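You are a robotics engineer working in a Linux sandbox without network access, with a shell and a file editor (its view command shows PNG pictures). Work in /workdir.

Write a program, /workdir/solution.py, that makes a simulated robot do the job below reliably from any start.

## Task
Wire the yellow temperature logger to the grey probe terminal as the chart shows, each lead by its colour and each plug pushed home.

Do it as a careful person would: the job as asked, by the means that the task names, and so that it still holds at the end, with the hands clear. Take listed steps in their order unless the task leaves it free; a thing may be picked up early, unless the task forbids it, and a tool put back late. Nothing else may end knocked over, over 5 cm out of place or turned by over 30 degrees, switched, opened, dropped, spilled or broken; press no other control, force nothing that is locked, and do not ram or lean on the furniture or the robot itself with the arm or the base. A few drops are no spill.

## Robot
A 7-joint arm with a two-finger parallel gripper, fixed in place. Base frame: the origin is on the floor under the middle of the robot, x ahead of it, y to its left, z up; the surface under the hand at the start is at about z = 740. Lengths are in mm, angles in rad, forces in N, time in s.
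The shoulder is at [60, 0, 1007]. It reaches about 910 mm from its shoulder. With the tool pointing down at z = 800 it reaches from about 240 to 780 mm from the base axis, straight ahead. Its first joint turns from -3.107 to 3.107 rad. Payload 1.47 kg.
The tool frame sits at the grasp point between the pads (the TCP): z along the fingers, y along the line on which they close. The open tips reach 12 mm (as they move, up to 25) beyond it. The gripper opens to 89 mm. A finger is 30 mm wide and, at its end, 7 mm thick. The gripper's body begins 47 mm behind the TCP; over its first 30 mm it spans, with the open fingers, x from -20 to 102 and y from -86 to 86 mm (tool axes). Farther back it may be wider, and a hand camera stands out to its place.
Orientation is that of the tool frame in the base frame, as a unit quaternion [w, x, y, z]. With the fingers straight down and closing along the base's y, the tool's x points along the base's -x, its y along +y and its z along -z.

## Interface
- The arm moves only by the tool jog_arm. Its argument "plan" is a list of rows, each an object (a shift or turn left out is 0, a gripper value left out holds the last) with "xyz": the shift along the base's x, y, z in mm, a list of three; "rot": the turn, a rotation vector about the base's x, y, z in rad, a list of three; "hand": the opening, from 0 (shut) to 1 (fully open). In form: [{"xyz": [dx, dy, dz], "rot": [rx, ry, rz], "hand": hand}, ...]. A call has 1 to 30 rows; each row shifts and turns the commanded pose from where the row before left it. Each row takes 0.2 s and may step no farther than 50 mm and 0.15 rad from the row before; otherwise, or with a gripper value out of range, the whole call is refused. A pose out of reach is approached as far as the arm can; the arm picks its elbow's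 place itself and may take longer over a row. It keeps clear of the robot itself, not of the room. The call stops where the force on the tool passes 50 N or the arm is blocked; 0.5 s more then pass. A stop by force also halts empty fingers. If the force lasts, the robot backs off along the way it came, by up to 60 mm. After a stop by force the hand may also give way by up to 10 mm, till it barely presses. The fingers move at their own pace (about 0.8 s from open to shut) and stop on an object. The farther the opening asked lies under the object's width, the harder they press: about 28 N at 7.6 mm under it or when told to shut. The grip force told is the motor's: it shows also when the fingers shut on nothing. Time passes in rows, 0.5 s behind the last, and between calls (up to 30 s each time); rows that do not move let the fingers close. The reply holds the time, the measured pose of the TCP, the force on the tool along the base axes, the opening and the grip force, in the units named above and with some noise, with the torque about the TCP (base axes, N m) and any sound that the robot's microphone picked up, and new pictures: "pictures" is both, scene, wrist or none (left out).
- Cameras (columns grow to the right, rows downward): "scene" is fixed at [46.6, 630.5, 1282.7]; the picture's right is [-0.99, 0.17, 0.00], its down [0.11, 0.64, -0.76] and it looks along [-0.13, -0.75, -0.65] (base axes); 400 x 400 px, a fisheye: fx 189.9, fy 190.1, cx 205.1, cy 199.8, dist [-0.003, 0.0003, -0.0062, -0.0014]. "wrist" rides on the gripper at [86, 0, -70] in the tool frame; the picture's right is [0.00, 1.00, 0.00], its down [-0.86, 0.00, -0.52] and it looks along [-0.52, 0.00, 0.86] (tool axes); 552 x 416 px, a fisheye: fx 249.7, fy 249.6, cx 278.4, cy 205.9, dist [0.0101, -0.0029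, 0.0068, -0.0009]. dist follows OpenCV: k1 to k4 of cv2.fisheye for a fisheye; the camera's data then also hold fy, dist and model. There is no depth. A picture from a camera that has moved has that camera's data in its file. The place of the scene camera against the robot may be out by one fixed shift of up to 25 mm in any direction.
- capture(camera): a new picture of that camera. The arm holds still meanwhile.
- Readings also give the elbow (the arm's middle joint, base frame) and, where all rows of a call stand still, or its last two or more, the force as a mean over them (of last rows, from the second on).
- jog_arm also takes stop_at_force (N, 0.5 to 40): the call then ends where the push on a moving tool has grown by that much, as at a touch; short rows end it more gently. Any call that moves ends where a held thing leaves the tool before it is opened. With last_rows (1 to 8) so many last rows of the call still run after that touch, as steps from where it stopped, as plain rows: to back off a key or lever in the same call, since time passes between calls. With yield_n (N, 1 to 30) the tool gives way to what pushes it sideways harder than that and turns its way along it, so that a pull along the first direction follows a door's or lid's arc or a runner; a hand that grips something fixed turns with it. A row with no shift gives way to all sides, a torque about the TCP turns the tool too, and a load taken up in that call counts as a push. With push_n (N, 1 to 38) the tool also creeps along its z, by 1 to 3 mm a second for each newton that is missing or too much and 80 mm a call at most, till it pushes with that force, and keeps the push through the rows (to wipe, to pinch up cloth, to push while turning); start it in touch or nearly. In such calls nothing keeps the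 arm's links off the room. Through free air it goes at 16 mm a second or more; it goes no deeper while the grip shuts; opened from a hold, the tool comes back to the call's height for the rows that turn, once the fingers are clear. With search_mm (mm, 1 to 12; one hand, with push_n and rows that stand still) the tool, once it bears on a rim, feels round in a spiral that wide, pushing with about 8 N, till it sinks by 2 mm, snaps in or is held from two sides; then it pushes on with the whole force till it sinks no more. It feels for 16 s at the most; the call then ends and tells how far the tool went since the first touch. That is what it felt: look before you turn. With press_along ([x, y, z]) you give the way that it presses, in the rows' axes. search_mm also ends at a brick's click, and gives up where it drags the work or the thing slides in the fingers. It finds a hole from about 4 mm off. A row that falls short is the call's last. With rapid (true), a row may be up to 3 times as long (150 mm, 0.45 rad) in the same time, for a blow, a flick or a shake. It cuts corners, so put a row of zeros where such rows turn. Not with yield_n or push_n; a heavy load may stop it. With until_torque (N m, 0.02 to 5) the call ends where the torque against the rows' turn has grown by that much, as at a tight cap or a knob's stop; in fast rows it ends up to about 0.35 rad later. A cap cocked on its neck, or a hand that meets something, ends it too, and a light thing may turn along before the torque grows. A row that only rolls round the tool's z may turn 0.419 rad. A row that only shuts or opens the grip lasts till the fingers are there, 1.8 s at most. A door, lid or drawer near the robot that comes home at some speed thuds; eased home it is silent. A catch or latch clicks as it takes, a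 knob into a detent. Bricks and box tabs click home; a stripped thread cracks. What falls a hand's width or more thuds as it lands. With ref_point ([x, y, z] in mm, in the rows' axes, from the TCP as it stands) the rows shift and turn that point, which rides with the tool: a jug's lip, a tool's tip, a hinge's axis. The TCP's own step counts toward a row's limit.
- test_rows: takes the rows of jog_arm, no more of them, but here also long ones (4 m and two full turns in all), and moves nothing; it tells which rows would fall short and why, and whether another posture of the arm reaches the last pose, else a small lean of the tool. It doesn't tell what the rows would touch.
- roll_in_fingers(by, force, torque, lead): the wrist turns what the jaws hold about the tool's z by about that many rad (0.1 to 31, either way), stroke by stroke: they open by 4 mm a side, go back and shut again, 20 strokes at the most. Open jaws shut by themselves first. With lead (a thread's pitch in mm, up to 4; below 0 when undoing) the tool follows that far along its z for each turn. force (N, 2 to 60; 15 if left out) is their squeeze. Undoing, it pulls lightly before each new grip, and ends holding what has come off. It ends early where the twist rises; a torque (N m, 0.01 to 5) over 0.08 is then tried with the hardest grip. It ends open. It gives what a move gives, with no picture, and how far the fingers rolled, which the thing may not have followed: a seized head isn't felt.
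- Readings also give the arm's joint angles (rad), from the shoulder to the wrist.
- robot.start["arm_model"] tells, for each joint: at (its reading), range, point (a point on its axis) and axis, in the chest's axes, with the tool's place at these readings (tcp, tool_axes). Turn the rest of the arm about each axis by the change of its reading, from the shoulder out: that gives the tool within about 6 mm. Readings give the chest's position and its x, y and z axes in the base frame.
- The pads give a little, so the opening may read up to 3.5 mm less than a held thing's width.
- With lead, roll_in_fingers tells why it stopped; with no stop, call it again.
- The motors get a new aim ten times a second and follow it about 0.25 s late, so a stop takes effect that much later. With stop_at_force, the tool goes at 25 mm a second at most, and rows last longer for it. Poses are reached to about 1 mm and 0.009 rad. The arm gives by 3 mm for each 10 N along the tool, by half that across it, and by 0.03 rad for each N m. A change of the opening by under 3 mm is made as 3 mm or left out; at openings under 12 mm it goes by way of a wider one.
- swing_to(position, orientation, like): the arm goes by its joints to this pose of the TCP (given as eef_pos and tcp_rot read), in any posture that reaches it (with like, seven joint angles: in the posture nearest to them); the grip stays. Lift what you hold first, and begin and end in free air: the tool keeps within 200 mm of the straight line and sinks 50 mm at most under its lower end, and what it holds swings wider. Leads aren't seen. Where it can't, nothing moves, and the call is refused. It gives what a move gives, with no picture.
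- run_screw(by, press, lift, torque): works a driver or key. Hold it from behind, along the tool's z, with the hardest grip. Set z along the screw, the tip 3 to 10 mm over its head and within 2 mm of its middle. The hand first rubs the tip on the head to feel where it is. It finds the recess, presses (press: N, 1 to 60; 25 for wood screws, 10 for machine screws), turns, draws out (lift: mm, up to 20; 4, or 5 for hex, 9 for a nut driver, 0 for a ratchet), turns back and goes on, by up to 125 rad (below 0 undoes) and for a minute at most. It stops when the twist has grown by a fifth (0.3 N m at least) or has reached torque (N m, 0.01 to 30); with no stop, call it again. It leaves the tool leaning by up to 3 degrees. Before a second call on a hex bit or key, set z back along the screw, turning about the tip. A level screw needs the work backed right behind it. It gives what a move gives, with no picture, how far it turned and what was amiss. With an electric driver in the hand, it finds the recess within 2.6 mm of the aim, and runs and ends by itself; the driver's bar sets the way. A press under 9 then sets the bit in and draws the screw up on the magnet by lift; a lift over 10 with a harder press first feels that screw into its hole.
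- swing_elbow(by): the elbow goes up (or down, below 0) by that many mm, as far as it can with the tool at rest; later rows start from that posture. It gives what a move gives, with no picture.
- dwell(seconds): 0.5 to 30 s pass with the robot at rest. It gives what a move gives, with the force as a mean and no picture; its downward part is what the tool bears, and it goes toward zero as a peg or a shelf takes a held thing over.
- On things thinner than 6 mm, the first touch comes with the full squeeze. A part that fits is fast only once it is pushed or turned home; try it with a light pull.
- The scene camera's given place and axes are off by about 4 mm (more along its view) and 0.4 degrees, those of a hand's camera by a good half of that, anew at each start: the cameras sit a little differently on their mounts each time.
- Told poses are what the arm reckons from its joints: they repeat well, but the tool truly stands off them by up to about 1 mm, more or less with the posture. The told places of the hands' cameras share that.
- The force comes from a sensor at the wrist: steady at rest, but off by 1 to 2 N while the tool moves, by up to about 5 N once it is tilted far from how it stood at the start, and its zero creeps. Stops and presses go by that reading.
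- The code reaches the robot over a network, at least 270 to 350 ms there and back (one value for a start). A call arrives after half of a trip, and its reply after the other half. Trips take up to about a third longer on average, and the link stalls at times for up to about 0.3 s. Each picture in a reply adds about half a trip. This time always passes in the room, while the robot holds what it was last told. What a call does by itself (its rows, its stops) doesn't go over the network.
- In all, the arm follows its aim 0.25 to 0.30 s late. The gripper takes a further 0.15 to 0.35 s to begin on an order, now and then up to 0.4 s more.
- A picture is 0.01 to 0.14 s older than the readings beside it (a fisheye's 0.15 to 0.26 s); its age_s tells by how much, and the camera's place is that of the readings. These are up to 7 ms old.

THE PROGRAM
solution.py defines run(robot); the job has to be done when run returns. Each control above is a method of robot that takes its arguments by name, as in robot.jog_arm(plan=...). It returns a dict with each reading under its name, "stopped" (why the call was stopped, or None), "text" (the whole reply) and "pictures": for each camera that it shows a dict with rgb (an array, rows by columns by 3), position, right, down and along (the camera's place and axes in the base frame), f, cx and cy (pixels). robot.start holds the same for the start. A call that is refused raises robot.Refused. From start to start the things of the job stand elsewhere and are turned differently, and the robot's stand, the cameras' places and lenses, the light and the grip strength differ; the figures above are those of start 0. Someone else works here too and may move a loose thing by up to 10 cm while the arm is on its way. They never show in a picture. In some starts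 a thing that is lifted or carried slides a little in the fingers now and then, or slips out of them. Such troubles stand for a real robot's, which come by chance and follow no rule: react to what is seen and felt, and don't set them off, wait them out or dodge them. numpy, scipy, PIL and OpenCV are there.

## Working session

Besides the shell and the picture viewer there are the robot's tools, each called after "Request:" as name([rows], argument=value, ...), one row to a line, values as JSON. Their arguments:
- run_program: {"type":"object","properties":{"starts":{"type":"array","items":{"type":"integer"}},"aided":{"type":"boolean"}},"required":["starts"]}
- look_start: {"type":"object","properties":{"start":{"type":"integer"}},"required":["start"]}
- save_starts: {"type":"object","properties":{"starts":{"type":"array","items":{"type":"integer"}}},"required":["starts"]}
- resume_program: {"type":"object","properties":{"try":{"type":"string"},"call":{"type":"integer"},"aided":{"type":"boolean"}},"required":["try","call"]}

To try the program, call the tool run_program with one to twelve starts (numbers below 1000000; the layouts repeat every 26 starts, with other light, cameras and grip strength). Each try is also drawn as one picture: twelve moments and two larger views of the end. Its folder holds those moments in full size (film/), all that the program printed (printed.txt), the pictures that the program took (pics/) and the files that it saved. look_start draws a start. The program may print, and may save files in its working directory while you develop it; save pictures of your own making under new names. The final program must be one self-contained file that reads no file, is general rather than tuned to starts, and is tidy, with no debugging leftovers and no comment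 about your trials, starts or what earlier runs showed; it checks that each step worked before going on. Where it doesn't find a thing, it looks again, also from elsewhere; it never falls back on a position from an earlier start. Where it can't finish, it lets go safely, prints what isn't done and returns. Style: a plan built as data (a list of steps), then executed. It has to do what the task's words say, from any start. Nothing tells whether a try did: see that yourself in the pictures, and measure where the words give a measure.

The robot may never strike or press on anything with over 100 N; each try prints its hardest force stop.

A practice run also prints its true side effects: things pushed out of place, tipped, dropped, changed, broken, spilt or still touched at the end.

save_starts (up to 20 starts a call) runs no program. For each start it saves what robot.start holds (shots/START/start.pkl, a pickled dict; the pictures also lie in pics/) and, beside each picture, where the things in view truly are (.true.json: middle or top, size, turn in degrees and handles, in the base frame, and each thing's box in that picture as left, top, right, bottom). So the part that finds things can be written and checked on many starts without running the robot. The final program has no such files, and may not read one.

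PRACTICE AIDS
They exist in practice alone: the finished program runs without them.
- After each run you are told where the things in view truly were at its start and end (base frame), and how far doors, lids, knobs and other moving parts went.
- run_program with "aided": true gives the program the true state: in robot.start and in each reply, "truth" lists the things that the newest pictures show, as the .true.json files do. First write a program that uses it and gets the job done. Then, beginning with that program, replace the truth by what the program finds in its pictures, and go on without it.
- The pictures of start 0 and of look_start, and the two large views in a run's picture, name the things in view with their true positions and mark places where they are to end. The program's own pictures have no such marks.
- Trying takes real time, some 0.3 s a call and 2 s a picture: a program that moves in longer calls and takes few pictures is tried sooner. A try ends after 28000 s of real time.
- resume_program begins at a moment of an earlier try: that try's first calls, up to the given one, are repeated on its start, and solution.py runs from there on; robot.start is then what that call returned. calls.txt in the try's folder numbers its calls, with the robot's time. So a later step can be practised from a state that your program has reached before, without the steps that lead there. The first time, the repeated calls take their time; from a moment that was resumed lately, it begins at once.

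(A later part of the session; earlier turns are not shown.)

Request:
run_program(starts=[104,105,106,107,108,109,110,111,112,113,114,115], aided=true)

```text
start 104: the program ran to its end; ended at 31 s after 20 calls; force stops 0; side effects: none; picture: runs/014_start104/film.png
truly, at the start (base frame, mm): blue lead middle [378.0, 183.0, 744.0]; blue plug middle [512.0, 191.0, 747.0], turned -72.0 degrees; blue plug middle [501.0, 240.0, 748.0], turned -71.0 degrees; white lead middle [569.0, -57.0, 743.0]; white plug middle [630.0, 81.0, 748.0], turned -17.0 degrees; white plug middle [698.0, -7.0, 748.0], turned -47.0 degrees; green lead middle [437.0, 340.0, 743.0]; green plug middle [374.0, 482.0, 748.0], turned 9.0 degrees; green plug middle [449.0, 463.0, 748.0], turned 26.0 degrees; red lead middle [615.0, -131.0, 743.0]; red plug middle [708.0, -24.0, 748.0], turned -35.0 degrees; red plug middle [749.0, -95.0, 748.0], turned -69.0 degrees; orange lead middle [528.0, 124.0, 744.0]; orange plug middle [573.0, 255.0, 748.0], turned -31.0 degrees; orange plug middle [618.0, 228.0, 748.0], turned -31.0 degrees; black lead middle [518.0, 61.0, 744.0]
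truly, at the end (base frame, mm): blue lead middle [378.0, 183.0, 744.0]; blue plug middle [512.0, 191.0, 747.0], turned -72.0 degrees; blue plug middle [501.0, 240.0, 748.0], turned -71.0 degrees; white lead middle [569.0, -57.0, 743.0]; green lead middle [437.0, 340.0, 743.0]; green plug middle [374.0, 482.0, 748.0], turned 9.0 degrees; green plug middle [449.0, 463.0, 748.0], turned 26.0 degrees; red lead middle [615.0, -131.0, 743.0]; red plug middle [749.0, -95.0, 748.0], turned -69.0 degrees; orange lead middle [528.0, 124.0, 744.0]; orange plug middle [573.0, 255.0, 748.0], turned -31.0 degrees; orange plug middle [618.0, 228.0, 748.0], turned -31.0 degrees; black lead middle [518.0, 61.0, 744.0]; black plug middle [555.0, 169.0, 748.0], turned -32.0 degrees; black plug middle [627.0, 173.0, 748.0], turned -45.0 degrees; wiring chart middle [788.0, 440.0, 880.0], turned -45.0 degrees
j3 0.499 j7 2.964

start 105: the program ran to its end; ended at 32 s after 20 calls; force stops 0; side effects: none; picture: runs/014_start105/film.png
truly, at the start (base frame, mm): blue lead middle [455.0, 82.0, 752.0]; blue plug middle [528.0, 207.0, 755.0], turned -38.0 degrees; blue plug middle [552.0, 170.0, 755.0], turned -40.0 degrees; white lead middle [677.0, -99.0, 753.0]; white plug middle [710.0, 44.0, 755.0], turned -20.0 degrees; white plug middle [729.0, 16.0, 755.0], turned -8.0 degrees; green lead middle [360.0, 470.0, 751.0]; green plug middle [501.0, 520.0, 755.0], turned -85.0 degrees; green plug middle [477.0, 488.0, 755.0], turned -90.0 degrees; red lead middle [664.0, -77.0, 751.0]; red plug middle [800.0, -53.0, 755.0], turned -113.0 degrees; red plug middle [794.0, -129.0, 755.0], turned -101.0 degrees; orange lead middle [437.0, 188.0, 751.0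]; orange plug middle [481.0, 305.0, 755.0], turned -49.0 degrees; orange plug middle [562.0, 280.0, 755.0], turned -49.0 degrees; black lead middle [501.0, 43.0, 752.0]
truly, at the end (base frame, mm): blue lead middle [455.0, 82.0, 752.0]; blue plug middle [528.0, 207.0, 755.0], turned -38.0 degrees; blue plug middle [552.0, 170.0, 755.0], turned -40.0 degrees; white lead middle [677.0, -99.0, 753.0]; white plug middle [710.0, 44.0, 755.0], turned -20.0 degrees; white plug middle [729.0, 16.0, 755.0], turned -8.0 degrees; green lead middle [360.0, 470.0, 751.0]; green plug middle [477.0, 488.0, 755.0], turned -90.0 degrees; red lead middle [664.0, -77.0, 751.0]; red plug middle [800.0, -53.0, 755.0], turned -113.0 degrees; red plug middle [794.0, -129.0, 755.0], turned -101.0 degrees; orange lead middle [437.0, 188.0, 751.0]; orange plug middle [481.0, 305.0, 755.0], turned -49.0 degrees; orange plug middle [562.0, 280.0, 755.0], turned -49.0 degrees; black lead middle [501.0, 43.0, 752.0]; black plug middle [587.0, 140.0, 755.0], turned -55.0 degrees
j3 0.339 j7 2.932

start 106: the program ran to its end; ended at 33 s after 20 calls; force stops 0; side effects: none; picture: runs/014_start106/film.png
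truly, at the start (base frame, mm): blue lead middle [274.0, 377.0, 751.0]; blue plug middle [274.0, 515.0, 754.0], turned -10.0 degrees; blue plug middle [324.0, 507.0, 754.0], turned -12.0 degrees; white lead middle [336.0, 301.0, 749.0]; white plug middle [415.0, 418.0, 754.0], turned -21.0 degrees; white plug middle [441.0, 376.0, 754.0], turned -66.0 degrees; green lead middle [-7.0, 633.0, 750.0]; green plug middle [135.0, 673.0, 754.0], turned -77.0 degrees; green plug middle [119.0, 574.0, 754.0], turned -114.0 degrees; red lead middle [471.0, 277.0, 749.0]; red plug middle [615.0, 297.0, 754.0], turned -89.0 degrees; red plug middle [595.0, 284.0, 754.0], turned -95.0 degrees; orange lead middle [106.0, 478.0, 749.0]; orange plug middle [168.0, 571.0, 754.0], turned -71.0 degrees; orange plug middle [250.0, 548.0, 754.0], turned -63.0 degrees; black lead middle [217.0, 353.0, 750.0]
truly, at the end (base frame, mm): blue lead middle [274.0, 377.0, 751.0]; blue plug middle [274.0, 515.0, 754.0], turned -10.0 degrees; blue plug middle [324.0, 507.0, 754.0], turned -12.0 degrees; white lead middle [336.0, 301.0, 749.0]; white plug middle [415.0, 418.0, 754.0], turned -21.0 degrees; white plug middle [441.0, 376.0, 754.0], turned -66.0 degrees; green lead middle [-7.0, 633.0, 750.0]; green plug middle [135.0, 673.0, 754.0], turned -77.0 degrees; green plug middle [119.0, 574.0, 754.0], turned -114.0 degrees; red lead middle [471.0, 277.0, 749.0]; red plug middle [615.0, 297.0, 754.0], turned -89.0 degrees; red plug middle [595.0, 284.0, 754.0], turned -95.0 degrees; orange lead middle [106.0, 478.0, 749.0]; orange plug middle [168.0, 571.0, 754.0], turned -71.0 degrees; orange plug middle [250.0, 548.0, 754.0], turned -63.0 degrees; black lead middle [217.0, 353.0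, 750.0]
j3 0.443 j7 2.564

start 107: the program ran to its end; ended at 32 s after 20 calls; force stops 0; side effects: none; picture: runs/014_start107/film.png
truly, at the start (base frame, mm): blue lead middle [320.0, 336.0, 746.0]; blue plug middle [290.0, 450.0, 750.0], turned -29.0 degrees; blue plug middle [374.0, 488.0, 750.0], turned -7.0 degrees; white lead middle [382.0, 178.0, 747.0]; white plug middle [507.0, 243.0, 750.0], turned -67.0 degrees; green lead middle [109.0, 464.0, 747.0]; green plug middle [182.0, 572.0, 750.0], turned -51.0 degrees; green plug middle [208.0, 567.0, 750.0], turned -32.0 degrees; red lead middle [578.0, 87.0, 745.0]; red plug middle [613.0, 232.0, 750.0], turned 17.0 degrees; red plug middle [580.0, 187.0, 750.0], turned 24.0 degrees; orange lead middle [164.0, 432.0, 745.0]; orange plug middle [255.0, 540.0, 750.0], turned -51.0 degrees; orange plug middle [288.0, 499.0, 750.0], turned -51.0 degrees; black lead middle [374.0, 245.0, 749.0]; black plug middle [431.0, 398.0, 750.0], turned -38.0 degrees
truly, at the end (base frame, mm): blue lead middle [320.0, 336.0, 746.0]; blue plug middle [290.0, 450.0, 750.0], turned -29.0 degrees; blue plug middle [374.0, 488.0, 750.0], turned -7.0 degrees; white lead middle [382.0, 178.0, 747.0]; white plug middle [490.0, 254.0, 750.0], turned -56.0 degrees; white plug middle [507.0, 243.0, 750.0], turned -67.0 degrees; green lead middle [109.0, 464.0, 747.0]; green plug middle [182.0, 572.0, 750.0], turned -51.0 degrees; green plug middle [208.0, 567.0, 750.0], turned -32.0 degrees; red lead middle [578.0, 87.0, 745.0]; red plug middle [613.0, 232.0, 750.0], turned 17.0 degrees; red plug middle [580.0, 187.0, 750.0], turned 24.0 degrees; orange lead middle [164.0, 432.0, 745.0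]; orange plug middle [255.0, 540.0, 750.0], turned -51.0 degrees; orange plug middle [288.0, 499.0, 750.0], turned -51.0 degrees; black lead middle [374.0, 245.0, 749.0]
truly, parts that move: burger press lever turns from 0 (shut) to 80 (open) degrees: 80 at the start, 80 to 80 on the way, 80 at the end
j3 0.349 j7 2.69

start 108: the program ran to its end; ended at 34 s after 20 calls; force stops 0; side effects: none; picture: runs/014_start108/film.png
truly, at the start (base frame, mm): blue lead middle [324.0, 365.0, 746.0]; blue plug middle [377.0, 492.0, 751.0], turned -20.0 degrees; blue plug middle [463.0, 427.0, 751.0], turned -51.0 degrees; white lead middle [299.0, 230.0, 743.0]; white plug middle [381.0, 318.0, 751.0], turned -70.0 degrees; white plug middle [447.0, 282.0, 751.0], turned -59.0 degrees; green lead middle [182.0, 660.0, 746.0]; green plug middle [245.0, 779.0, 751.0], turned -49.0 degrees; green plug middle [294.0, 740.0, 751.0], turned -74.0 degrees; red lead middle [480.0, 122.0, 746.0]; red plug middle [576.0, 234.0, 751.0], turned -71.0 degrees; red plug middle [609.0, 159.0, 751.0], turned -58.0 degrees; orange lead middle [203.0, 538.0, 746.0]; orange plug middle [349.0, 559.0, 751.0], turned -87.0 degrees; orange plug middle [331.0, 519.0, 751.0], turned -97.0 degrees; black lead middle [428.0, 241.0, 747.0]
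truly, at the end (base frame, mm): blue lead middle [324.0, 365.0, 746.0]; blue plug middle [377.0, 492.0, 751.0], turned -20.0 degrees; blue plug middle [463.0, 427.0, 751.0], turned -51.0 degrees; white lead middle [299.0, 230.0, 743.0]; white plug middle [381.0, 318.0, 751.0], turned -70.0 degrees; white plug middle [447.0, 282.0, 751.0], turned -59.0 degrees; green lead middle [182.0, 660.0, 746.0]; green plug middle [245.0, 779.0, 751.0], turned -49.0 degrees; green plug middle [294.0, 740.0, 751.0], turned -74.0 degrees; red lead middle [480.0, 122.0, 746.0]; red plug middle [576.0, 234.0, 751.0], turned -71.0 degrees; red plug middle [609.0, 159.0, 751.0], turned -58.0 degrees; orange lead middle [203.0, 538.0, 746.0]; orange plug middle [349.0, 559.0, 751.0], turned -87.0 degrees; orange plug middle [331.0, 519.0, 751.0], turned -97.0 degrees; black lead middle [428.0, 241.0, 747.0]
j3 0.257 j7 2.567

start 109: the program ran to its end; ended at 33 s after 20 calls; force stops 0; side effects: none; picture: runs/014_start109/film.png
truly, at the start (base frame, mm): blue lead middle [389.0, 191.0, 748.0]; blue plug middle [516.0, 270.0, 751.0], turned -64.0 degrees; blue plug middle [525.0, 188.0, 751.0], turned -72.0 degrees; white lead middle [361.0, -56.0, 748.0]; white plug middle [479.0, -21.0, 751.0], turned -93.0 degrees; white plug middle [513.0, -76.0, 751.0], turned -90.0 degrees; green lead middle [336.0, 443.0, 747.0]; green plug middle [476.0, 459.0, 751.0], turned -127.0 degrees; green plug middle [436.0, 315.0, 751.0], turned -117.0 degrees; red lead middle [448.0, -113.0, 747.0]; red plug middle [594.0, -154.0, 751.0], turned -116.0 degrees; red plug middle [545.0, -165.0, 751.0], turned -78.0 degrees; orange lead middle [427.0, 397.0,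 747.0]; orange plug middle [582.0, 444.0, 751.0], turned -74.0 degrees; orange plug middle [531.0, 327.0, 751.0], turned -72.0 degrees; black lead middle [442.0, 177.0, 748.0]
truly, at the end (base frame, mm): blue lead middle [389.0, 191.0, 748.0]; blue plug middle [516.0, 270.0, 751.0], turned -64.0 degrees; blue plug middle [525.0, 188.0, 751.0], turned -72.0 degrees; white lead middle [361.0, -56.0, 748.0]; white plug middle [479.0, -21.0, 751.0], turned -93.0 degrees; white plug middle [513.0, -76.0, 751.0], turned -90.0 degrees; green lead middle [336.0, 443.0, 747.0]; green plug middle [476.0, 459.0, 751.0], turned -127.0 degrees; green plug middle [436.0, 315.0, 751.0], turned -117.0 degrees; red lead middle [448.0, -113.0, 747.0]; red plug middle [594.0, -154.0, 751.0], turned -116.0 degrees; red plug middle [545.0, -165.0, 751.0], turned -78.0 degrees; orange lead middle [427.0, 397.0, 747.0]; orange plug middle [582.0, 444.0, 751.0], turned -74.0 degrees; orange plug middle [531.0, 327.0, 751.0], turned -72.0 degrees; black lead middle [442.0, 177.0, 748.0]
j3 0.464 j7 2.447

start 110: the program ran to its end; ended at 35 s after 20 calls; force stops 0; side effects: none; picture: runs/014_start110/film.png
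truly, at the start (base frame, mm): blue lead middle [214.0, 419.0, 742.0]; blue plug middle [285.0, 521.0, 746.0], turned 163.0 degrees; blue plug middle [328.0, 501.0, 745.0], turned 118.0 degrees; white lead middle [441.0, 312.0, 740.0]; white plug middle [531.0, 414.0, 745.0], turned -49.0 degrees; white plug middle [567.0, 377.0, 745.0], turned -47.0 degrees; green lead middle [122.0, 550.0, 741.0]; green plug middle [180.0, 679.0, 745.0], turned -38.0 degrees; green plug middle [221.0, 645.0, 745.0], turned -39.0 degrees; red lead middle [487.0, 189.0, 740.0]; red plug middle [536.0, 288.0, 745.0], turned -70.0 degrees; red plug middle [632.0, 265.0, 745.0], turned -62.0 degrees; orange lead middle [175.0, 573.0, 742.0]; orange plug middle [289.0, 654.0, 745.0], turned -63.0 degrees; orange plug middle [311.0, 606.0, 745.0], turned -70.0 degrees; black lead middle [297.0, 321.0, 740.0]
truly, at the end (base frame, mm): blue lead middle [214.0, 419.0, 742.0]; blue plug middle [285.0, 521.0, 746.0], turned 163.0 degrees; blue plug middle [328.0, 501.0, 745.0], turned 118.0 degrees; white lead middle [441.0, 312.0, 740.0]; white plug middle [531.0, 414.0, 745.0], turned -49.0 degrees; white plug middle [567.0, 377.0, 745.0], turned -47.0 degrees; green lead middle [122.0, 550.0, 741.0]; green plug middle [180.0, 679.0, 745.0], turned -38.0 degrees; green plug middle [221.0, 645.0, 745.0], turned -39.0 degrees; red lead middle [487.0, 189.0, 740.0]; red plug middle [536.0, 288.0, 745.0], turned -70.0 degrees; red plug middle [632.0, 265.0, 745.0], turned -62.0 degrees; orange lead middle [175.0, 573.0, 742.0]; orange plug middle [289.0, 654.0, 745.0], turned -63.0 degrees; orange plug middle [311.0, 606.0, 745.0], turned -70.0 degrees; black lead middle [297.0, 321.0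, 740.0]
j3 0.269 j7 2.562

start 111: the program ran to its end; ended at 34 s after 20 calls; force stops 0; side effects: none; picture: runs/014_start111/film.png
truly, at the start (base frame, mm): blue lead middle [441.0, -114.0, 744.0]; blue plug middle [550.0, -202.0, 748.0], turned -151.0 degrees; blue plug middle [493.0, -245.0, 748.0], turned -142.0 degrees; white lead middle [266.0, -213.0, 745.0]; white plug middle [339.0, -338.0, 748.0], turned -172.0 degrees; white plug middle [286.0, -339.0, 748.0], turned -144.0 degrees; green lead middle [697.0, 46.0, 744.0]; green plug middle [847.0, -16.0, 748.0], turned -115.0 degrees; green plug middle [767.0, -26.0, 748.0], turned -95.0 degrees; red lead middle [208.0, -348.0, 745.0]; red plug middle [266.0, -454.0, 748.0], turned -115.0 degrees; red plug middle [221.0, -487.0, 748.0], turned 176.0 degrees; orange lead middle [523.0, -67.0, 744.0]; orange plug middle [631.0, -127.0, 748.0], turned -153.0 degrees; orange plug middle [633.0, -158.0, 748.0], turned -109.0 degrees; black lead middle [319.0, -251.0, 744.0]
truly, at the end (base frame, mm): blue lead middle [441.0, -114.0, 744.0]; blue plug middle [550.0, -202.0, 748.0], turned -151.0 degrees; blue plug middle [493.0, -245.0, 748.0], turned -142.0 degrees; white lead middle [266.0, -213.0, 745.0]; white plug middle [339.0, -338.0, 748.0], turned -172.0 degrees; white plug middle [286.0, -339.0, 748.0], turned -144.0 degrees; green lead middle [697.0, 46.0, 744.0]; red lead middle [208.0, -348.0, 745.0]; red plug middle [266.0, -454.0, 748.0], turned -115.0 degrees; red plug middle [221.0, -487.0, 748.0], turned 176.0 degrees; orange lead middle [523.0, -67.0, 744.0]; orange plug middle [631.0, -127.0, 748.0], turned -153.0 degrees; orange plug middle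 [633.0, -158.0, 748.0], turned -109.0 degrees; black lead middle [319.0, -251.0, 744.0]; black plug middle [454.0, -284.0, 748.0], turned -114.0 degrees; black plug middle [432.0, -331.0, 748.0], turned -114.0 degrees
j3 1.838 j7 1.929

start 112: the program ran to its end; ended at 34 s after 22 calls; force stops 0; side effects: none; picture: runs/014_start112/film.png
truly, at the start (base frame, mm): blue lead middle [401.0, 32.0, 748.0]; blue plug middle [484.0, 141.0, 746.0], turned -59.0 degrees; blue plug middle [501.0, 90.0, 746.0], turned -22.0 degrees; white lead middle [259.0, -62.0, 740.0]; white plug middle [403.0, -44.0, 746.0], turned -127.0 degrees; white plug middle [374.0, -132.0, 746.0], turned -97.0 degrees; green lead middle [426.0, 384.0, 742.0]; green plug middle [575.0, 430.0, 746.0], turned -89.0 degrees; green plug middle [548.0, 328.0, 746.0], turned -86.0 degrees; red lead middle [370.0, -215.0, 742.0]; red plug middle [503.0, -187.0, 746.0], turned -85.0 degrees; red plug middle [505.0, -285.0, 746.0], turned -113.0 degrees; orange lead middle [358.0, 259.0, 742.0]; orange plug middle [455.0, 280.0, 746.0], turned -115.0 degrees; orange plug middle [516.0, 220.0, 746.0], turned -119.0 degrees; black lead middle [406.0, 14.0, 743.0]
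truly, at the end (base frame, mm): blue lead middle [401.0, 32.0, 748.0]; blue plug middle [484.0, 141.0, 746.0], turned -59.0 degrees; blue plug middle [501.0, 90.0, 746.0], turned -22.0 degrees; white lead middle [259.0, -62.0, 740.0]; white plug middle [374.0, -132.0, 746.0], turned -97.0 degrees; green lead middle [426.0, 384.0, 742.0]; green plug middle [575.0, 430.0, 746.0], turned -89.0 degrees; green plug middle [548.0, 328.0, 746.0], turned -86.0 degrees; red lead middle [370.0, -215.0, 742.0]; red plug middle [503.0, -187.0, 746.0], turned -85.0 degrees; red plug middle [505.0, -285.0, 746.0], turned -113.0 degrees; orange lead middle [358.0, 259.0, 742.0]; orange plug middle [455.0, 280.0, 746.0], turned -115.0 degrees; orange plug middle [516.0, 220.0, 746.0], turned -119.0 degrees; black lead middle [406.0, 14.0, 743.0]; black plug middle [552.0, 26.0, 746.0], turned -94.0 degrees
no logger at first
j3 0.885 j7 2.915

start 113: the program ran to its end; ended at 36 s after 22 calls; force stops 0; side effects: none; picture: runs/014_start113/film.png
truly, at the start (base frame, mm): blue lead middle [121.0, 511.0, 750.0]; blue plug middle [174.0, 602.0, 753.0], turned -86.0 degrees; blue plug middle [249.0, 597.0, 753.0], turned -61.0 degrees; white lead middle [295.0, 279.0, 750.0]; white plug middle [382.0, 372.0, 753.0], turned -52.0 degrees; white plug middle [411.0, 366.0, 753.0], turned -53.0 degrees; green lead middle [-32.0, 588.0, 749.0]; green plug middle [49.0, 721.0, 753.0], turned -36.0 degrees; green plug middle [52.0, 666.0, 753.0], turned -34.0 degrees; red lead middle [483.0, 171.0, 740.0]; red plug middle [438.0, 307.0, 753.0], turned -2.0 degrees; red plug middle [588.0, 293.0, 754.0], turned -16.0 degrees; orange lead middle [61.0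, 555.0, 749.0]; orange plug middle [92.0, 649.0, 753.0], turned -75.0 degrees; orange plug middle [203.0, 641.0, 753.0], turned -66.0 degrees; black lead middle [204.0, 270.0, 749.0]
truly, at the end (base frame, mm): blue lead middle [121.0, 511.0, 750.0]; blue plug middle [174.0, 602.0, 753.0], turned -86.0 degrees; blue plug middle [249.0, 597.0, 753.0], turned -61.0 degrees; white lead middle [295.0, 279.0, 750.0]; white plug middle [382.0, 372.0, 753.0], turned -52.0 degrees; white plug middle [411.0, 366.0, 753.0], turned -53.0 degrees; green lead middle [-32.0, 588.0, 749.0]; green plug middle [49.0, 721.0, 753.0], turned -36.0 degrees; green plug middle [52.0, 666.0, 753.0], turned -34.0 degrees; red lead middle [483.0, 171.0, 740.0]; red plug middle [438.0, 307.0, 753.0], turned -2.0 degrees; red plug middle [588.0, 293.0, 754.0], turned -16.0 degrees; orange lead middle [61.0, 555.0, 749.0]; orange plug middle [92.0, 649.0, 753.0], turned -75.0 degrees; orange plug middle [203.0, 641.0, 753.0], turned -66.0 degrees; black lead middle [204.0, 270.0, 749.0]
no logger at first
j3 0.873 j7 2.663

start 114: the program ran to its end; ended at 35 s after 22 calls; force stops 0; side effects: none; picture: runs/014_start114/film.png
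truly, at the start (base frame, mm): blue lead middle [322.0, 195.0, 734.0]; blue plug middle [452.0, 216.0, 739.0], turned -98.0 degrees; blue plug middle [463.0, 158.0, 739.0], turned -89.0 degrees; white lead middle [427.0, 13.0, 737.0]; white plug middle [564.0, 33.0, 739.0], turned -94.0 degrees; white plug middle [560.0, -19.0, 739.0], turned -94.0 degrees; green lead middle [429.0, 526.0, 734.0]; green plug middle [565.0, 572.0, 739.0], turned -88.0 degrees; green plug middle [552.0, 541.0, 739.0], turned -55.0 degrees; red lead middle [356.0, -101.0, 734.0]; red plug middle [445.0, -7.0, 739.0], turned -67.0 degrees; red plug middle [507.0, -69.0, 739.0], turned -68.0 degrees; orange lead middle [423.0, 359.0, 734.0]; orange plug middle [542.0, 409.0, 739.0], turned -78.0 degrees; orange plug middle [567.0, 378.0, 739.0], turned -77.0 degrees; black lead middle [375.0, 43.0, 734.0]
truly, at the end (base frame, mm): blue lead middle [322.0, 195.0, 734.0]; blue plug middle [452.0, 216.0, 739.0], turned -98.0 degrees; blue plug middle [463.0, 158.0, 739.0], turned -89.0 degrees; white lead middle [427.0, 13.0, 737.0]; white plug middle [564.0, 33.0, 739.0], turned -94.0 degrees; white plug middle [560.0, -19.0, 739.0], turned -94.0 degrees; green lead middle [429.0, 526.0, 734.0]; green plug middle [552.0, 541.0, 739.0], turned -55.0 degrees; red lead middle [356.0, -101.0, 734.0]; red plug middle [445.0, -7.0, 739.0], turned -67.0 degrees; red plug middle [507.0, -69.0, 739.0], turned -68.0 degrees; orange lead middle [423.0, 359.0, 734.0]; orange plug middle [542.0, 409.0, 739.0], turned -78.0 degrees; orange plug middle [567.0, 378.0, 739.0], turned -77.0 degrees; black lead middle [375.0, 43.0, 734.0]; black plug middle [491.0, 119.0, 739.0], turned -68.0 degrees
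no logger at first
j3 0.925 j7 3.07

start 115: the program ran to its end; ended at 32 s after 20 calls; force stops 0; side effects: none; picture: runs/014_start115/film.png
truly, at the start (base frame, mm): blue lead middle [532.0, 79.0, 739.0]; blue plug middle [643.0, 185.0, 742.0], turned -61.0 degrees; blue plug middle [642.0, 125.0, 741.0], turned -36.0 degrees; white lead middle [463.0, -59.0, 740.0]; white plug middle [569.0, -96.0, 745.0], turned -98.0 degrees; white plug middle [571.0, -140.0, 742.0], turned -137.0 degrees; green lead middle [536.0, 365.0, 737.0]; green plug middle [672.0, 406.0, 742.0], turned -98.0 degrees; green plug middle [669.0, 348.0, 742.0], turned -72.0 degrees; red lead middle [588.0, -175.0, 737.0]; red plug middle [698.0, -87.0, 742.0], turned -91.0 degrees; red plug middle [697.0, -139.0, 742.0], turned -91.0 degrees; orange lead middle [537.0, 147.0, 737.0]; orange plug middle [658.0, 241.0, 742.0], turned -65.0 degrees; orange plug middle [610.0, 208.0, 742.0], turned -6.0 degrees; black lead middle [567.0, -32.0, 738.0]
truly, at the end (base frame, mm): blue lead middle [532.0, 79.0, 739.0]; blue plug middle [643.0, 185.0, 742.0], turned -61.0 degrees; blue plug middle [642.0, 125.0, 741.0], turned -36.0 degrees; white lead middle [463.0, -59.0, 740.0]; white plug middle [569.0, -96.0, 745.0], turned -98.0 degrees; white plug middle [571.0, -140.0, 742.0], turned -137.0 degrees; green lead middle [536.0, 365.0, 737.0]; green plug middle [672.0, 406.0, 742.0], turned -98.0 degrees; green plug middle [669.0, 348.0, 742.0], turned -72.0 degrees; red lead middle [588.0, -175.0, 737.0]; red plug middle [698.0, -87.0, 742.0], turned -91.0 degrees; red plug middle [697.0, -139.0, 742.0], turned -91.0 degrees; orange lead middle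 [537.0, 147.0, 737.0]; orange plug middle [658.0, 241.0, 742.0], turned -65.0 degrees; orange plug middle [610.0, 208.0, 742.0], turned -6.0 degrees; black lead middle [567.0, -32.0, 738.0]
j3 0.367 j7 2.78
```

Request:
run_program(starts=[116,117,118,119,120,121,122,123,124,125,126,127], aided=true)

```text
start 116: the program ran to its end; ended at 35 s after 20 calls; force stops 0; side effects: none; picture: runs/015_start116/film.png
truly, at the start (base frame, mm): blue lead middle [214.0, 397.0, 745.0]; blue plug middle [338.0, 476.0, 748.0], turned -44.0 degrees; blue plug middle [289.0, 483.0, 748.0], turned -30.0 degrees; white lead middle [260.0, 209.0, 746.0]; white plug middle [324.0, 323.0, 748.0], turned -44.0 degrees; white plug middle [383.0, 290.0, 748.0], turned -57.0 degrees; green lead middle [-22.0, 557.0, 744.0]; green plug middle [45.0, 672.0, 748.0], turned -31.0 degrees; green plug middle [82.0, 638.0, 748.0], turned -81.0 degrees; red lead middle [351.0, 200.0, 744.0]; red plug middle [468.0, 306.0, 748.0], turned -61.0 degrees; red plug middle [478.0, 203.0, 748.0], turned -57.0 degrees; orange lead middle [92.0, 497.0, 744.0]; orange plug middle [223.0, 567.0, 748.0], turned -29.0 degrees; orange plug middle [190.0, 539.0, 748.0], turned -58.0 degrees; black lead middle [280.0, 391.0, 744.0]
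truly, at the end (base frame, mm): blue lead middle [214.0, 397.0, 745.0]; blue plug middle [338.0, 476.0, 748.0], turned -44.0 degrees; blue plug middle [289.0, 483.0, 748.0], turned -30.0 degrees; white lead middle [260.0, 209.0, 746.0]; white plug middle [383.0, 290.0, 748.0], turned -57.0 degrees; green lead middle [-22.0, 557.0, 744.0]; green plug middle [45.0, 672.0, 748.0], turned -31.0 degrees; green plug middle [82.0, 638.0, 748.0], turned -81.0 degrees; red lead middle [351.0, 200.0, 744.0]; red plug middle [468.0, 306.0, 748.0], turned -61.0 degrees; red plug middle [478.0, 203.0, 748.0], turned -57.0 degrees; orange lead middle [92.0, 497.0, 744.0]; orange plug middle [223.0, 567.0, 748.0], turned -29.0 degrees; orange plug middle [190.0, 539.0, 748.0], turned -58.0 degrees; black lead middle [280.0, 391.0, 744.0]; black plug middle [392.0, 466.0, 748.0], turned -63.0 degrees
truly, parts that move: burger press lever turns from 0 (shut) to 80 (open) degrees: 80 at the start, 80 to 80 on the way, 80 at the end
j3 0.382 j7 2.567

start 117: the program ran to its end; ended at 36 s after 22 calls; force stops 0; side effects: none; picture: runs/015_start117/film.png
truly, at the start (base frame, mm): blue lead middle [207.0, 441.0, 751.0]; blue plug middle [283.0, 535.0, 756.0], turned -71.0 degrees; blue plug middle [345.0, 509.0, 756.0], turned -44.0 degrees; white lead middle [333.0, 243.0, 751.0]; white plug middle [420.0, 354.0, 756.0], turned -50.0 degrees; white plug middle [431.0, 332.0, 756.0], turned -39.0 degrees; green lead middle [74.0, 408.0, 752.0]; green plug middle [119.0, 542.0, 755.0], turned -31.0 degrees; green plug middle [161.0, 514.0, 756.0], turned -34.0 degrees; red lead middle [442.0, 128.0, 751.0]; red plug middle [442.0, 261.0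, 756.0], turned -33.0 degrees; red plug middle [572.0, 227.0, 756.0], turned -37.0 degrees; orange lead middle [91.0, 491.0, 751.0]; orange plug middle [159.0, 614.0, 756.0], turned -40.0 degrees; orange plug middle [199.0, 580.0, 756.0], turned -40.0 degrees; black lead middle [165.0, 315.0, 751.0]
truly, at the end (base frame, mm): blue lead middle [207.0, 441.0, 751.0]; blue plug middle [283.0, 535.0, 756.0], turned -71.0 degrees; blue plug middle [345.0, 509.0, 756.0], turned -44.0 degrees; white lead middle [333.0, 243.0, 751.0]; white plug middle [420.0, 354.0, 756.0], turned -50.0 degrees; white plug middle [431.0, 332.0, 756.0], turned -39.0 degrees; green lead middle [74.0, 408.0, 752.0]; green plug middle [119.0, 542.0, 755.0], turned -31.0 degrees; green plug middle [161.0, 514.0, 756.0], turned -34.0 degrees; red lead middle [442.0, 128.0, 751.0]; red plug middle [572.0, 227.0, 756.0], turned -37.0 degrees; orange lead middle [91.0, 491.0, 751.0]; orange plug middle [159.0, 614.0, 756.0], turned -40.0 degrees; orange plug middle [199.0, 580.0, 756.0], turned -40.0 degrees; black lead middle [165.0, 315.0, 751.0]; black plug middle [214.0, 453.0, 756.0], turned -29.0 degrees
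truly, parts that move: burger press lever turns from 0 (shut) to 80 (open) degrees: 80 at the start, 80 to 80 on the way, 80 at the end
no logger at first
j3 0.225 j7 2.635

start 118: the program ran to its end; ended at 32 s after 20 calls; force stops 0; side effects: none; picture: runs/015_start118/film.png
truly, at the start (base frame, mm): blue lead middle [426.0, 290.0, 744.0]; blue plug middle [559.0, 337.0, 749.0], turned -83.0 degrees; blue plug middle [564.0, 286.0, 749.0], turned -84.0 degrees; white lead middle [411.0, -34.0, 744.0]; white plug middle [412.0, 116.0, 749.0], turned -28.0 degrees; white plug middle [538.0, 53.0, 749.0], turned -36.0 degrees; green lead middle [339.0, 422.0, 746.0]; green plug middle [420.0, 528.0, 749.0], turned -59.0 degrees; green plug middle [472.0, 486.0, 749.0], turned -51.0 degrees; red lead middle [498.0, -126.0, 744.0]; red plug middle [632.0, -56.0, 749.0], turned -64.0 degrees; red plug middle [627.0, -121.0, 749.0], turned -74.0 degrees; orange lead middle [350.0, 395.0, 745.0]; orange plug middle [484.0, 427.0, 749.0], turned -90.0 degrees; orange plug middle [489.0, 371.0, 749.0], turned -85.0 degrees; black lead middle [378.0, 196.0, 744.0]
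truly, at the end (base frame, mm): blue lead middle [426.0, 290.0, 744.0]; blue plug middle [559.0, 337.0, 749.0], turned -83.0 degrees; blue plug middle [564.0, 286.0, 749.0], turned -84.0 degrees; white lead middle [411.0, -34.0, 744.0]; white plug middle [412.0, 116.0, 749.0], turned -28.0 degrees; white plug middle [538.0, 53.0, 749.0], turned -36.0 degrees; green lead middle [339.0, 422.0, 746.0]; green plug middle [420.0, 528.0, 749.0], turned -59.0 degrees; green plug middle [472.0, 486.0, 749.0], turned -51.0 degrees; red lead middle [498.0, -126.0, 744.0]; red plug middle [632.0, -56.0, 749.0], turned -64.0 degrees; red plug middle [627.0, -121.0, 749.0], turned -74.0 degrees; orange lead middle [350.0, 395.0, 745.0]; orange plug middle [484.0, 427.0, 749.0], turned -90.0 degrees; orange plug middle [489.0, 371.0, 749.0], turned -85.0 degrees; black lead middle [378.0, 196.0, 744.0]
j3 0.578 j7 2.433

start 119: the program ran to its end; ended at 31 s after 20 calls; force stops 0; side effects: none; picture: runs/015_start119/film.png
truly, at the start (base frame, mm): blue lead middle [266.0, 454.0, 736.0]; blue plug middle [396.0, 507.0, 739.0], turned -81.0 degrees; blue plug middle [406.0, 456.0, 739.0], turned -79.0 degrees; white lead middle [359.0, 149.0, 733.0]; white plug middle [364.0, 284.0, 739.0], turned -48.0 degrees; white plug middle [485.0, 244.0, 739.0], turned -34.0 degrees; green lead middle [221.0, 619.0, 735.0]; green plug middle [260.0, 766.0, 739.0], turned -16.0 degrees; green plug middle [286.0, 723.0, 739.0], turned -22.0 degrees; red lead middle [529.0, 115.0, 735.0]; red plug middle [629.0, 209.0, 739.0], turned -44.0 degrees; red plug middle [648.0, 182.0, 739.0], turned -57.0 degrees; orange lead middle [235.0, 444.0, 736.0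]; orange plug middle [277.0, 578.0, 739.0], turned -32.0 degrees; orange plug middle [319.0, 554.0, 740.0], turned -25.0 degrees; black lead middle [331.0, 255.0, 735.0]
truly, at the end (base frame, mm): blue lead middle [266.0, 454.0, 736.0]; blue plug middle [396.0, 507.0, 739.0], turned -81.0 degrees; blue plug middle [406.0, 456.0, 739.0], turned -79.0 degrees; white lead middle [359.0, 149.0, 733.0]; white plug middle [485.0, 244.0, 739.0], turned -34.0 degrees; green lead middle [221.0, 619.0, 735.0]; red lead middle [529.0, 115.0, 735.0]; red plug middle [629.0, 209.0, 739.0], turned -44.0 degrees; red plug middle [648.0, 182.0, 739.0], turned -57.0 degrees; orange lead middle [235.0, 444.0, 736.0]; orange plug middle [277.0, 578.0, 739.0], turned -32.0 degrees; orange plug middle [319.0, 554.0, 740.0], turned -25.0 degrees; black lead middle [331.0, 255.0, 735.0]; black plug middle [419.0, 363.0, 739.0], turned -50.0 degrees; black plug middle [452.0, 323.0, 739.0], turned -50.0 degrees; wiring chart middle [598.0, 655.0, 871.0], turned -48.0 degrees
j3 0.356 j7 2.698

start 120: the program ran to its end; ended at 31 s after 20 calls; force stops 0; side effects: none; picture: runs/015_start120/film.png
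truly, at the start (base frame, mm): blue lead middle [378.0, 274.0, 741.0]; blue plug middle [479.0, 225.0, 744.0], turned -85.0 degrees; blue plug middle [513.0, 247.0, 744.0], turned -76.0 degrees; white lead middle [397.0, 57.0, 740.0]; white plug middle [513.0, 34.0, 744.0], turned -121.0 degrees; white plug middle [537.0, 8.0, 744.0], turned -97.0 degrees; green lead middle [337.0, 512.0, 740.0]; green plug middle [473.0, 554.0, 744.0], turned -73.0 degrees; green plug middle [455.0, 420.0, 744.0], turned -111.0 degrees; red lead middle [328.0, -14.0, 740.0]; red plug middle [479.0, -59.0, 744.0], turned -126.0 degrees; red plug middle [399.0, -117.0, 744.0], turned -134.0 degrees; orange lead middle [409.0, 394.0, 740.0]; orange plug middle [536.0, 388.0, 744.0], turned -88.0 degrees; orange plug middle [550.0, 372.0, 744.0], turned -102.0 degrees; black lead middle [389.0, 130.0, 741.0]
truly, at the end (base frame, mm): blue lead middle [378.0, 274.0, 741.0]; blue plug middle [479.0, 225.0, 744.0], turned -85.0 degrees; blue plug middle [513.0, 247.0, 744.0], turned -76.0 degrees; white lead middle [397.0, 57.0, 740.0]; white plug middle [513.0, 34.0, 744.0], turned -121.0 degrees; white plug middle [537.0, 8.0, 744.0], turned -97.0 degrees; green lead middle [337.0, 512.0, 740.0]; green plug middle [473.0, 554.0, 744.0], turned -73.0 degrees; green plug middle [455.0, 420.0, 744.0], turned -111.0 degrees; red lead middle [328.0, -14.0, 740.0]; red plug middle [479.0, -59.0, 744.0], turned -126.0 degrees; red plug middle [399.0, -117.0, 744.0], turned -134.0 degrees; orange lead middle [409.0, 394.0, 740.0]; orange plug middle [536.0, 388.0, 744.0], turned -88.0 degrees; orange plug middle [550.0, 372.0, 744.0], turned -102.0 degrees; black lead middle [389.0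, 130.0, 741.0]
j3 1.346 j7 2.571

start 121: the program ran to its end; ended at 32 s after 20 calls; force stops 0; side effects: none; picture: runs/015_start121/film.png
truly, at the start (base frame, mm): blue lead middle [335.0, 96.0, 741.0]; blue plug middle [434.0, 207.0, 743.0], turned -49.0 degrees; blue plug middle [441.0, 167.0, 744.0], turned -42.0 degrees; white lead middle [338.0, -20.0, 742.0]; white plug middle [438.0, -51.0, 743.0], turned -139.0 degrees; white plug middle [483.0, -65.0, 745.0], turned -116.0 degrees; green lead middle [452.0, 520.0, 740.0]; green plug middle [582.0, 512.0, 743.0], turned -116.0 degrees; green plug middle [577.0, 438.0, 743.0], turned -117.0 degrees; red lead middle [353.0, -133.0, 741.0]; red plug middle [493.0, -165.0, 743.0], turned -127.0 degrees; red plug middle [467.0, -124.0, 743.0], turned -65.0 degrees; orange lead middle [352.0, 380.0, 739.0]; orange plug middle [475.0, 396.0, 743.0], turned -98.0 degrees; orange plug middle [499.0, 338.0, 743.0], turned -104.0 degrees; black lead middle [353.0, 100.0, 740.0]
truly, at the end (base frame, mm): blue lead middle [335.0, 96.0, 741.0]; blue plug middle [434.0, 207.0, 743.0], turned -49.0 degrees; blue plug middle [441.0, 167.0, 744.0], turned -42.0 degrees; white lead middle [338.0, -20.0, 742.0]; white plug middle [438.0, -51.0, 743.0], turned -139.0 degrees; white plug middle [483.0, -65.0, 745.0], turned -116.0 degrees; green lead middle [452.0, 520.0, 740.0]; green plug middle [582.0, 512.0, 743.0], turned -116.0 degrees; green plug middle [577.0, 438.0, 743.0], turned -117.0 degrees; red lead middle [353.0, -133.0, 741.0]; red plug middle [493.0, -165.0, 743.0], turned -127.0 degrees; red plug middle [467.0, -124.0, 743.0], turned -65.0 degrees; orange lead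 middle [352.0, 380.0, 739.0]; orange plug middle [475.0, 396.0, 743.0], turned -98.0 degrees; orange plug middle [499.0, 338.0, 743.0], turned -104.0 degrees; black lead middle [353.0, 100.0, 740.0]
j3 1.047 j7 3.009

start 122: the program ran to its end; ended at 33 s after 20 calls; force stops 0; side effects: none; picture: runs/015_start122/film.png
truly, at the start (base frame, mm): blue lead middle [341.0, 319.0, 736.0]; blue plug middle [371.0, 450.0, 741.0], turned -18.0 degrees; blue plug middle [416.0, 442.0, 741.0], turned -23.0 degrees; white lead middle [460.0, 111.0, 740.0]; white plug middle [482.0, 262.0, 742.0], turned -6.0 degrees; white plug middle [461.0, 219.0, 741.0], turned 17.0 degrees; green lead middle [130.0, 599.0, 736.0]; green plug middle [238.0, 702.0, 741.0], turned -46.0 degrees; green plug middle [249.0, 640.0, 741.0], turned -49.0 degrees; red lead middle [428.0, 129.0, 738.0]; red plug middle [554.0, 190.0, 741.0], turned -77.0 degrees; red plug middle [566.0, 139.0, 741.0], turned -77.0 degrees; orange lead middle [244.0, 452.0, 736.0]; orange plug middle [330.0, 554.0, 741.0], turned -46.0 degrees; orange plug middle [362.0, 533.0, 741.0], turned -52.0 degrees; black lead middle [348.0, 198.0, 738.0]
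truly, at the end (base frame, mm): blue lead middle [341.0, 319.0, 736.0]; blue plug middle [371.0, 450.0, 741.0], turned -18.0 degrees; blue plug middle [416.0, 442.0, 741.0], turned -23.0 degrees; white lead middle [460.0, 111.0, 740.0]; white plug middle [482.0, 262.0, 742.0], turned -6.0 degrees; white plug middle [461.0, 219.0, 741.0], turned 17.0 degrees; green lead middle [130.0, 599.0, 736.0]; green plug middle [238.0, 702.0, 741.0], turned -46.0 degrees; green plug middle [249.0, 640.0, 741.0], turned -49.0 degrees; red lead middle [428.0, 129.0, 738.0]; red plug middle [554.0, 190.0, 741.0], turned -77.0 degrees; red plug middle [566.0, 139.0, 741.0], turned -77.0 degrees; orange lead middle [244.0, 452.0, 736.0]; orange plug middle [330.0, 554.0, 741.0], turned -46.0 degrees; orange plug middle [362.0, 533.0, 741.0], turned -52.0 degrees; black lead middle [348.0, 198.0, 738.0]
j3 0.553 j7 2.698

start 123: the program ran to its end; ended at 34 s after 20 calls; force stops 0; side effects: none; picture: runs/015_start123/film.png
truly, at the start (base frame, mm): blue lead middle [365.0, 260.0, 749.0]; blue plug middle [524.0, 292.0, 753.0], turned -102.0 degrees; blue plug middle [456.0, 146.0, 753.0], turned -100.0 degrees; white lead middle [323.0, -18.0, 751.0]; white plug middle [399.0, -95.0, 753.0], turned -116.0 degrees; white plug middle [436.0, -114.0, 753.0], turned -136.0 degrees; green lead middle [480.0, 368.0, 749.0]; green plug middle [600.0, 445.0, 753.0], turned -79.0 degrees; green plug middle [627.0, 318.0, 753.0], turned -92.0 degrees; red lead middle [477.0, -298.0, 749.0]; red plug middle [593.0, -260.0, 753.0], turned -107.0 degrees; red plug middle [628.0, -318.0, 753.0], turned -82.0 degrees; orange lead middle [416.0, 237.0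, 749.0]; orange plug middle [555.0, 226.0, 753.0], turned -105.0 degrees; orange plug middle [541.0, 176.0, 753.0], turned -105.0 degrees; black lead middle [417.0, -39.0, 752.0]
truly, at the end (base frame, mm): blue lead middle [365.0, 260.0, 749.0]; blue plug middle [524.0, 292.0, 753.0], turned -102.0 degrees; blue plug middle [456.0, 146.0, 753.0], turned -100.0 degrees; white lead middle [323.0, -18.0, 751.0]; white plug middle [399.0, -95.0, 753.0], turned -116.0 degrees; white plug middle [436.0, -114.0, 753.0], turned -136.0 degrees; green lead middle [480.0, 368.0, 749.0]; green plug middle [600.0, 445.0, 753.0], turned -79.0 degrees; green plug middle [627.0, 318.0, 753.0], turned -92.0 degrees; red lead middle [477.0, -298.0, 749.0]; red plug middle [593.0, -260.0, 753.0], turned -107.0 degrees; red plug middle [628.0, -318.0, 753.0], turned -82.0 degrees; orange lead middle [416.0, 237.0, 749.0]; orange plug middle [555.0, 226.0, 753.0], turned -105.0 degrees; orange plug middle [541.0, 176.0, 753.0], turned -105.0 degrees; black lead middle [417.0, -39.0, 752.0]
j3 1.339 j7 2.515

start 124: the program ran to its end; ended at 33 s after 20 calls; force stops 0; side effects: none; picture: runs/015_start124/film.png
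truly, at the start (base frame, mm): blue lead middle [268.0, 359.0, 745.0]; blue plug middle [362.0, 475.0, 746.0], turned -41.0 degrees; blue plug middle [377.0, 423.0, 747.0], turned -39.0 degrees; white lead middle [356.0, 193.0, 742.0]; white plug middle [441.0, 291.0, 747.0], turned -64.0 degrees; green lead middle [106.0, 606.0, 742.0]; green plug middle [177.0, 718.0, 747.0], turned -44.0 degrees; green plug middle [235.0, 669.0, 747.0], turned -38.0 degrees; red lead middle [521.0, 53.0, 742.0]; orange lead middle [257.0, 439.0, 743.0]; orange plug middle [309.0, 572.0, 747.0], turned -29.0 degrees; orange plug middle [342.0, 544.0, 747.0], turned -29.0 degrees; black lead middle [315.0, 389.0, 743.0]; black plug middle [431.0, 469.0, 746.0], turned -64.0 degrees; black plug middle [450.0, 420.0, 746.0], turned -67.0 degrees; large fountain tier middle [-29.0, 702.0, 756.0], turned -49.0 degrees
truly, at the end (base frame, mm): blue lead middle [268.0, 359.0, 745.0]; blue plug middle [362.0, 475.0, 746.0], turned -41.0 degrees; blue plug middle [377.0, 423.0, 747.0], turned -39.0 degrees; white lead middle [356.0, 193.0, 742.0]; white plug middle [441.0, 291.0, 747.0], turned -64.0 degrees; white plug middle [472.0, 271.0, 747.0], turned -27.0 degrees; green lead middle [106.0, 606.0, 742.0]; green plug middle [177.0, 718.0, 747.0], turned -44.0 degrees; green plug middle [235.0, 669.0, 747.0], turned -38.0 degrees; red lead middle [521.0, 53.0, 742.0]; red plug middle [531.0, 175.0, 746.0], turned -47.0 degrees; red plug middle [603.0, 180.0, 746.0], turned -25.0 degrees; orange lead middle [257.0, 439.0, 743.0]; orange plug middle [309.0, 572.0, 747.0], turned -29.0 degrees; orange plug middle [342.0, 544.0, 747.0], turned -29.0 degrees; black lead middle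 [315.0, 389.0, 743.0]
j3 0.302 j7 2.599

start 125: the program ran to its end; ended at 33 s after 20 calls; force stops 0; side effects: none; picture: runs/015_start125/film.png
truly, at the start (base frame, mm): blue lead middle [467.0, 18.0, 734.0]; blue plug middle [603.0, 48.0, 738.0], turned -88.0 degrees; blue plug middle [605.0, -4.0, 738.0], turned -88.0 degrees; white lead middle [431.0, -169.0, 734.0]; white plug middle [594.0, -200.0, 738.0], turned -114.0 degrees; white plug middle [507.0, -242.0, 738.0], turned -93.0 degrees; green lead middle [685.0, 340.0, 735.0]; green plug middle [765.0, 276.0, 738.0], turned -170.0 degrees; red lead middle [462.0, -350.0, 734.0]; red plug middle [593.0, -330.0, 738.0], turned -102.0 degrees; red plug middle [601.0, -400.0, 738.0], turned -109.0 degrees; orange lead middle [499.0, 258.0, 734.0]; orange plug middle [610.0, 183.0, 738.0], turned -122.0 degrees; orange plug middle [576.0, 135.0, 738.0], turned -144.0 degrees; black lead middle [375.0, -86.0, 734.0]; black plug middle [500.0, -75.0, 738.0], turned -81.0 degrees
truly, at the end (base frame, mm): blue lead middle [467.0, 18.0, 734.0]; blue plug middle [603.0, 48.0, 738.0], turned -88.0 degrees; blue plug middle [605.0, -4.0, 738.0], turned -88.0 degrees; white lead middle [431.0, -169.0, 734.0]; white plug middle [594.0, -200.0, 738.0], turned -114.0 degrees; white plug middle [507.0, -242.0, 738.0], turned -93.0 degrees; green lead middle [685.0, 340.0, 735.0]; red lead middle [462.0, -350.0, 734.0]; red plug middle [593.0, -330.0, 738.0], turned -102.0 degrees; red plug middle [601.0, -400.0, 738.0], turned -109.0 degrees; orange lead middle [499.0, 258.0, 734.0]; orange plug middle [610.0, 183.0, 738.0], turned -122.0 degrees; orange plug middle [576.0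, 135.0, 738.0], turned -144.0 degrees; black lead middle [375.0, -86.0, 734.0]; black plug middle [500.0, -75.0, 738.0], turned -81.0 degrees; black plug middle [520.0, -102.0, 738.0], turned -102.0 degrees
truly, parts that move: burger press lever turns from 0 (shut) to 80 (open) degrees: 80 at the start, 80 to 80 on the way, 80 at the end
j3 2.051 j7 2.159

start 126: the program ran to its end; ended at 32 s after 20 calls; force stops 0; side effects: none; picture: runs/015_start126/film.png
truly, at the start (base frame, mm): blue lead middle [422.0, 112.0, 745.0]; blue plug middle [544.0, 190.0, 749.0], turned -73.0 degrees; blue plug middle [541.0, 153.0, 749.0], turned -39.0 degrees; white lead middle [347.0, -22.0, 747.0]; white plug middle [462.0, -49.0, 749.0], turned -92.0 degrees; white plug middle [473.0, -81.0, 749.0], turned -84.0 degrees; green lead middle [449.0, 461.0, 745.0]; green plug middle [552.0, 431.0, 749.0], turned -143.0 degrees; green plug middle [562.0, 347.0, 749.0], turned -136.0 degrees; red lead middle [334.0, -210.0, 745.0]; red plug middle [472.0, -143.0, 749.0], turned -93.0 degrees; red plug middle [457.0, -241.0, 749.0], turned -57.0 degrees; orange lead middle [409.0, 340.0, 745.0]; orange plug middle [504.0, 301.0, 749.0], turned -127.0 degrees; orange plug middle [553.0, 283.0, 749.0], turned -141.0 degrees; black lead middle [386.0, 25.0, 746.0]
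truly, at the end (base frame, mm): blue lead middle [422.0, 112.0, 745.0]; blue plug middle [544.0, 190.0, 749.0], turned -73.0 degrees; blue plug middle [541.0, 153.0, 749.0], turned -39.0 degrees; white lead middle [347.0, -22.0, 747.0]; white plug middle [462.0, -49.0, 749.0], turned -92.0 degrees; white plug middle [473.0, -81.0, 749.0], turned -84.0 degrees; green lead middle [449.0, 461.0, 745.0]; green plug middle [552.0, 431.0, 749.0], turned -143.0 degrees; green plug middle [562.0, 347.0, 749.0], turned -136.0 degrees; red lead middle [334.0, -210.0, 745.0]; red plug middle [472.0, -143.0, 749.0], turned -93.0 degrees; red plug middle [457.0, -241.0, 749.0], turned -57.0 degrees; orange lead middle [409.0, 340.0, 745.0]; orange plug middle [504.0, 301.0, 749.0], turned -127.0 degrees; orange plug middle [553.0, 283.0, 749.0], turned -141.0 degrees; black lead middle [386.0, 25.0, 746.0]
j3 1.274 j7 2.592

start 127: the program ran to its end; ended at 36 s after 20 calls; force stops 0; side effects: none; picture: runs/015_start127/film.png
truly, at the start (base frame, mm): blue lead middle [493.0, 146.0, 743.0]; blue plug middle [592.0, 114.0, 748.0], turned -120.0 degrees; blue plug middle [640.0, 115.0, 747.0], turned -127.0 degrees; white lead middle [480.0, -28.0, 743.0]; white plug middle [622.0, -105.0, 747.0], turned -117.0 degrees; white plug middle [508.0, -152.0, 747.0], turned -156.0 degrees; green lead middle [610.0, 376.0, 743.0]; green plug middle [751.0, 380.0, 747.0], turned -92.0 degrees; green plug middle [743.0, 357.0, 747.0], turned -90.0 degrees; red lead middle [484.0, -277.0, 743.0]; red plug middle [634.0, -224.0, 747.0], turned -77.0 degrees; red plug middle [594.0, -275.0, 747.0], turned -58.0 degrees; orange lead middle [538.0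, 327.0, 743.0]; orange plug middle [685.0, 321.0, 747.0], turned -90.0 degrees; orange plug middle [643.0, 247.0, 747.0], turned -141.0 degrees; black lead middle [428.0, 1.0, 744.0]
truly, at the end (base frame, mm): blue lead middle [493.0, 146.0, 743.0]; blue plug middle [592.0, 114.0, 748.0], turned -120.0 degrees; blue plug middle [640.0, 115.0, 747.0], turned -127.0 degrees; white lead middle [480.0, -28.0, 743.0]; white plug middle [622.0, -105.0, 747.0], turned -117.0 degrees; white plug middle [508.0, -152.0, 747.0], turned -156.0 degrees; green lead middle [610.0, 376.0, 743.0]; green plug middle [751.0, 380.0, 747.0], turned -92.0 degrees; green plug middle [743.0, 357.0, 747.0], turned -90.0 degrees; red lead middle [484.0, -277.0, 743.0]; red plug middle [634.0, -224.0, 747.0], turned -77.0 degrees; red plug middle [594.0, -275.0, 747.0], turned -58.0 degrees; orange lead middle [538.0, 327.0, 743.0]; orange plug middle [685.0, 321.0, 747.0], turned -90.0 degrees; orange plug middle [643.0, 247.0, 747.0], turned -141.0 degrees; black lead middle [428.0, 1.0, 744.0]
j3 0.742 j7 2.798
```

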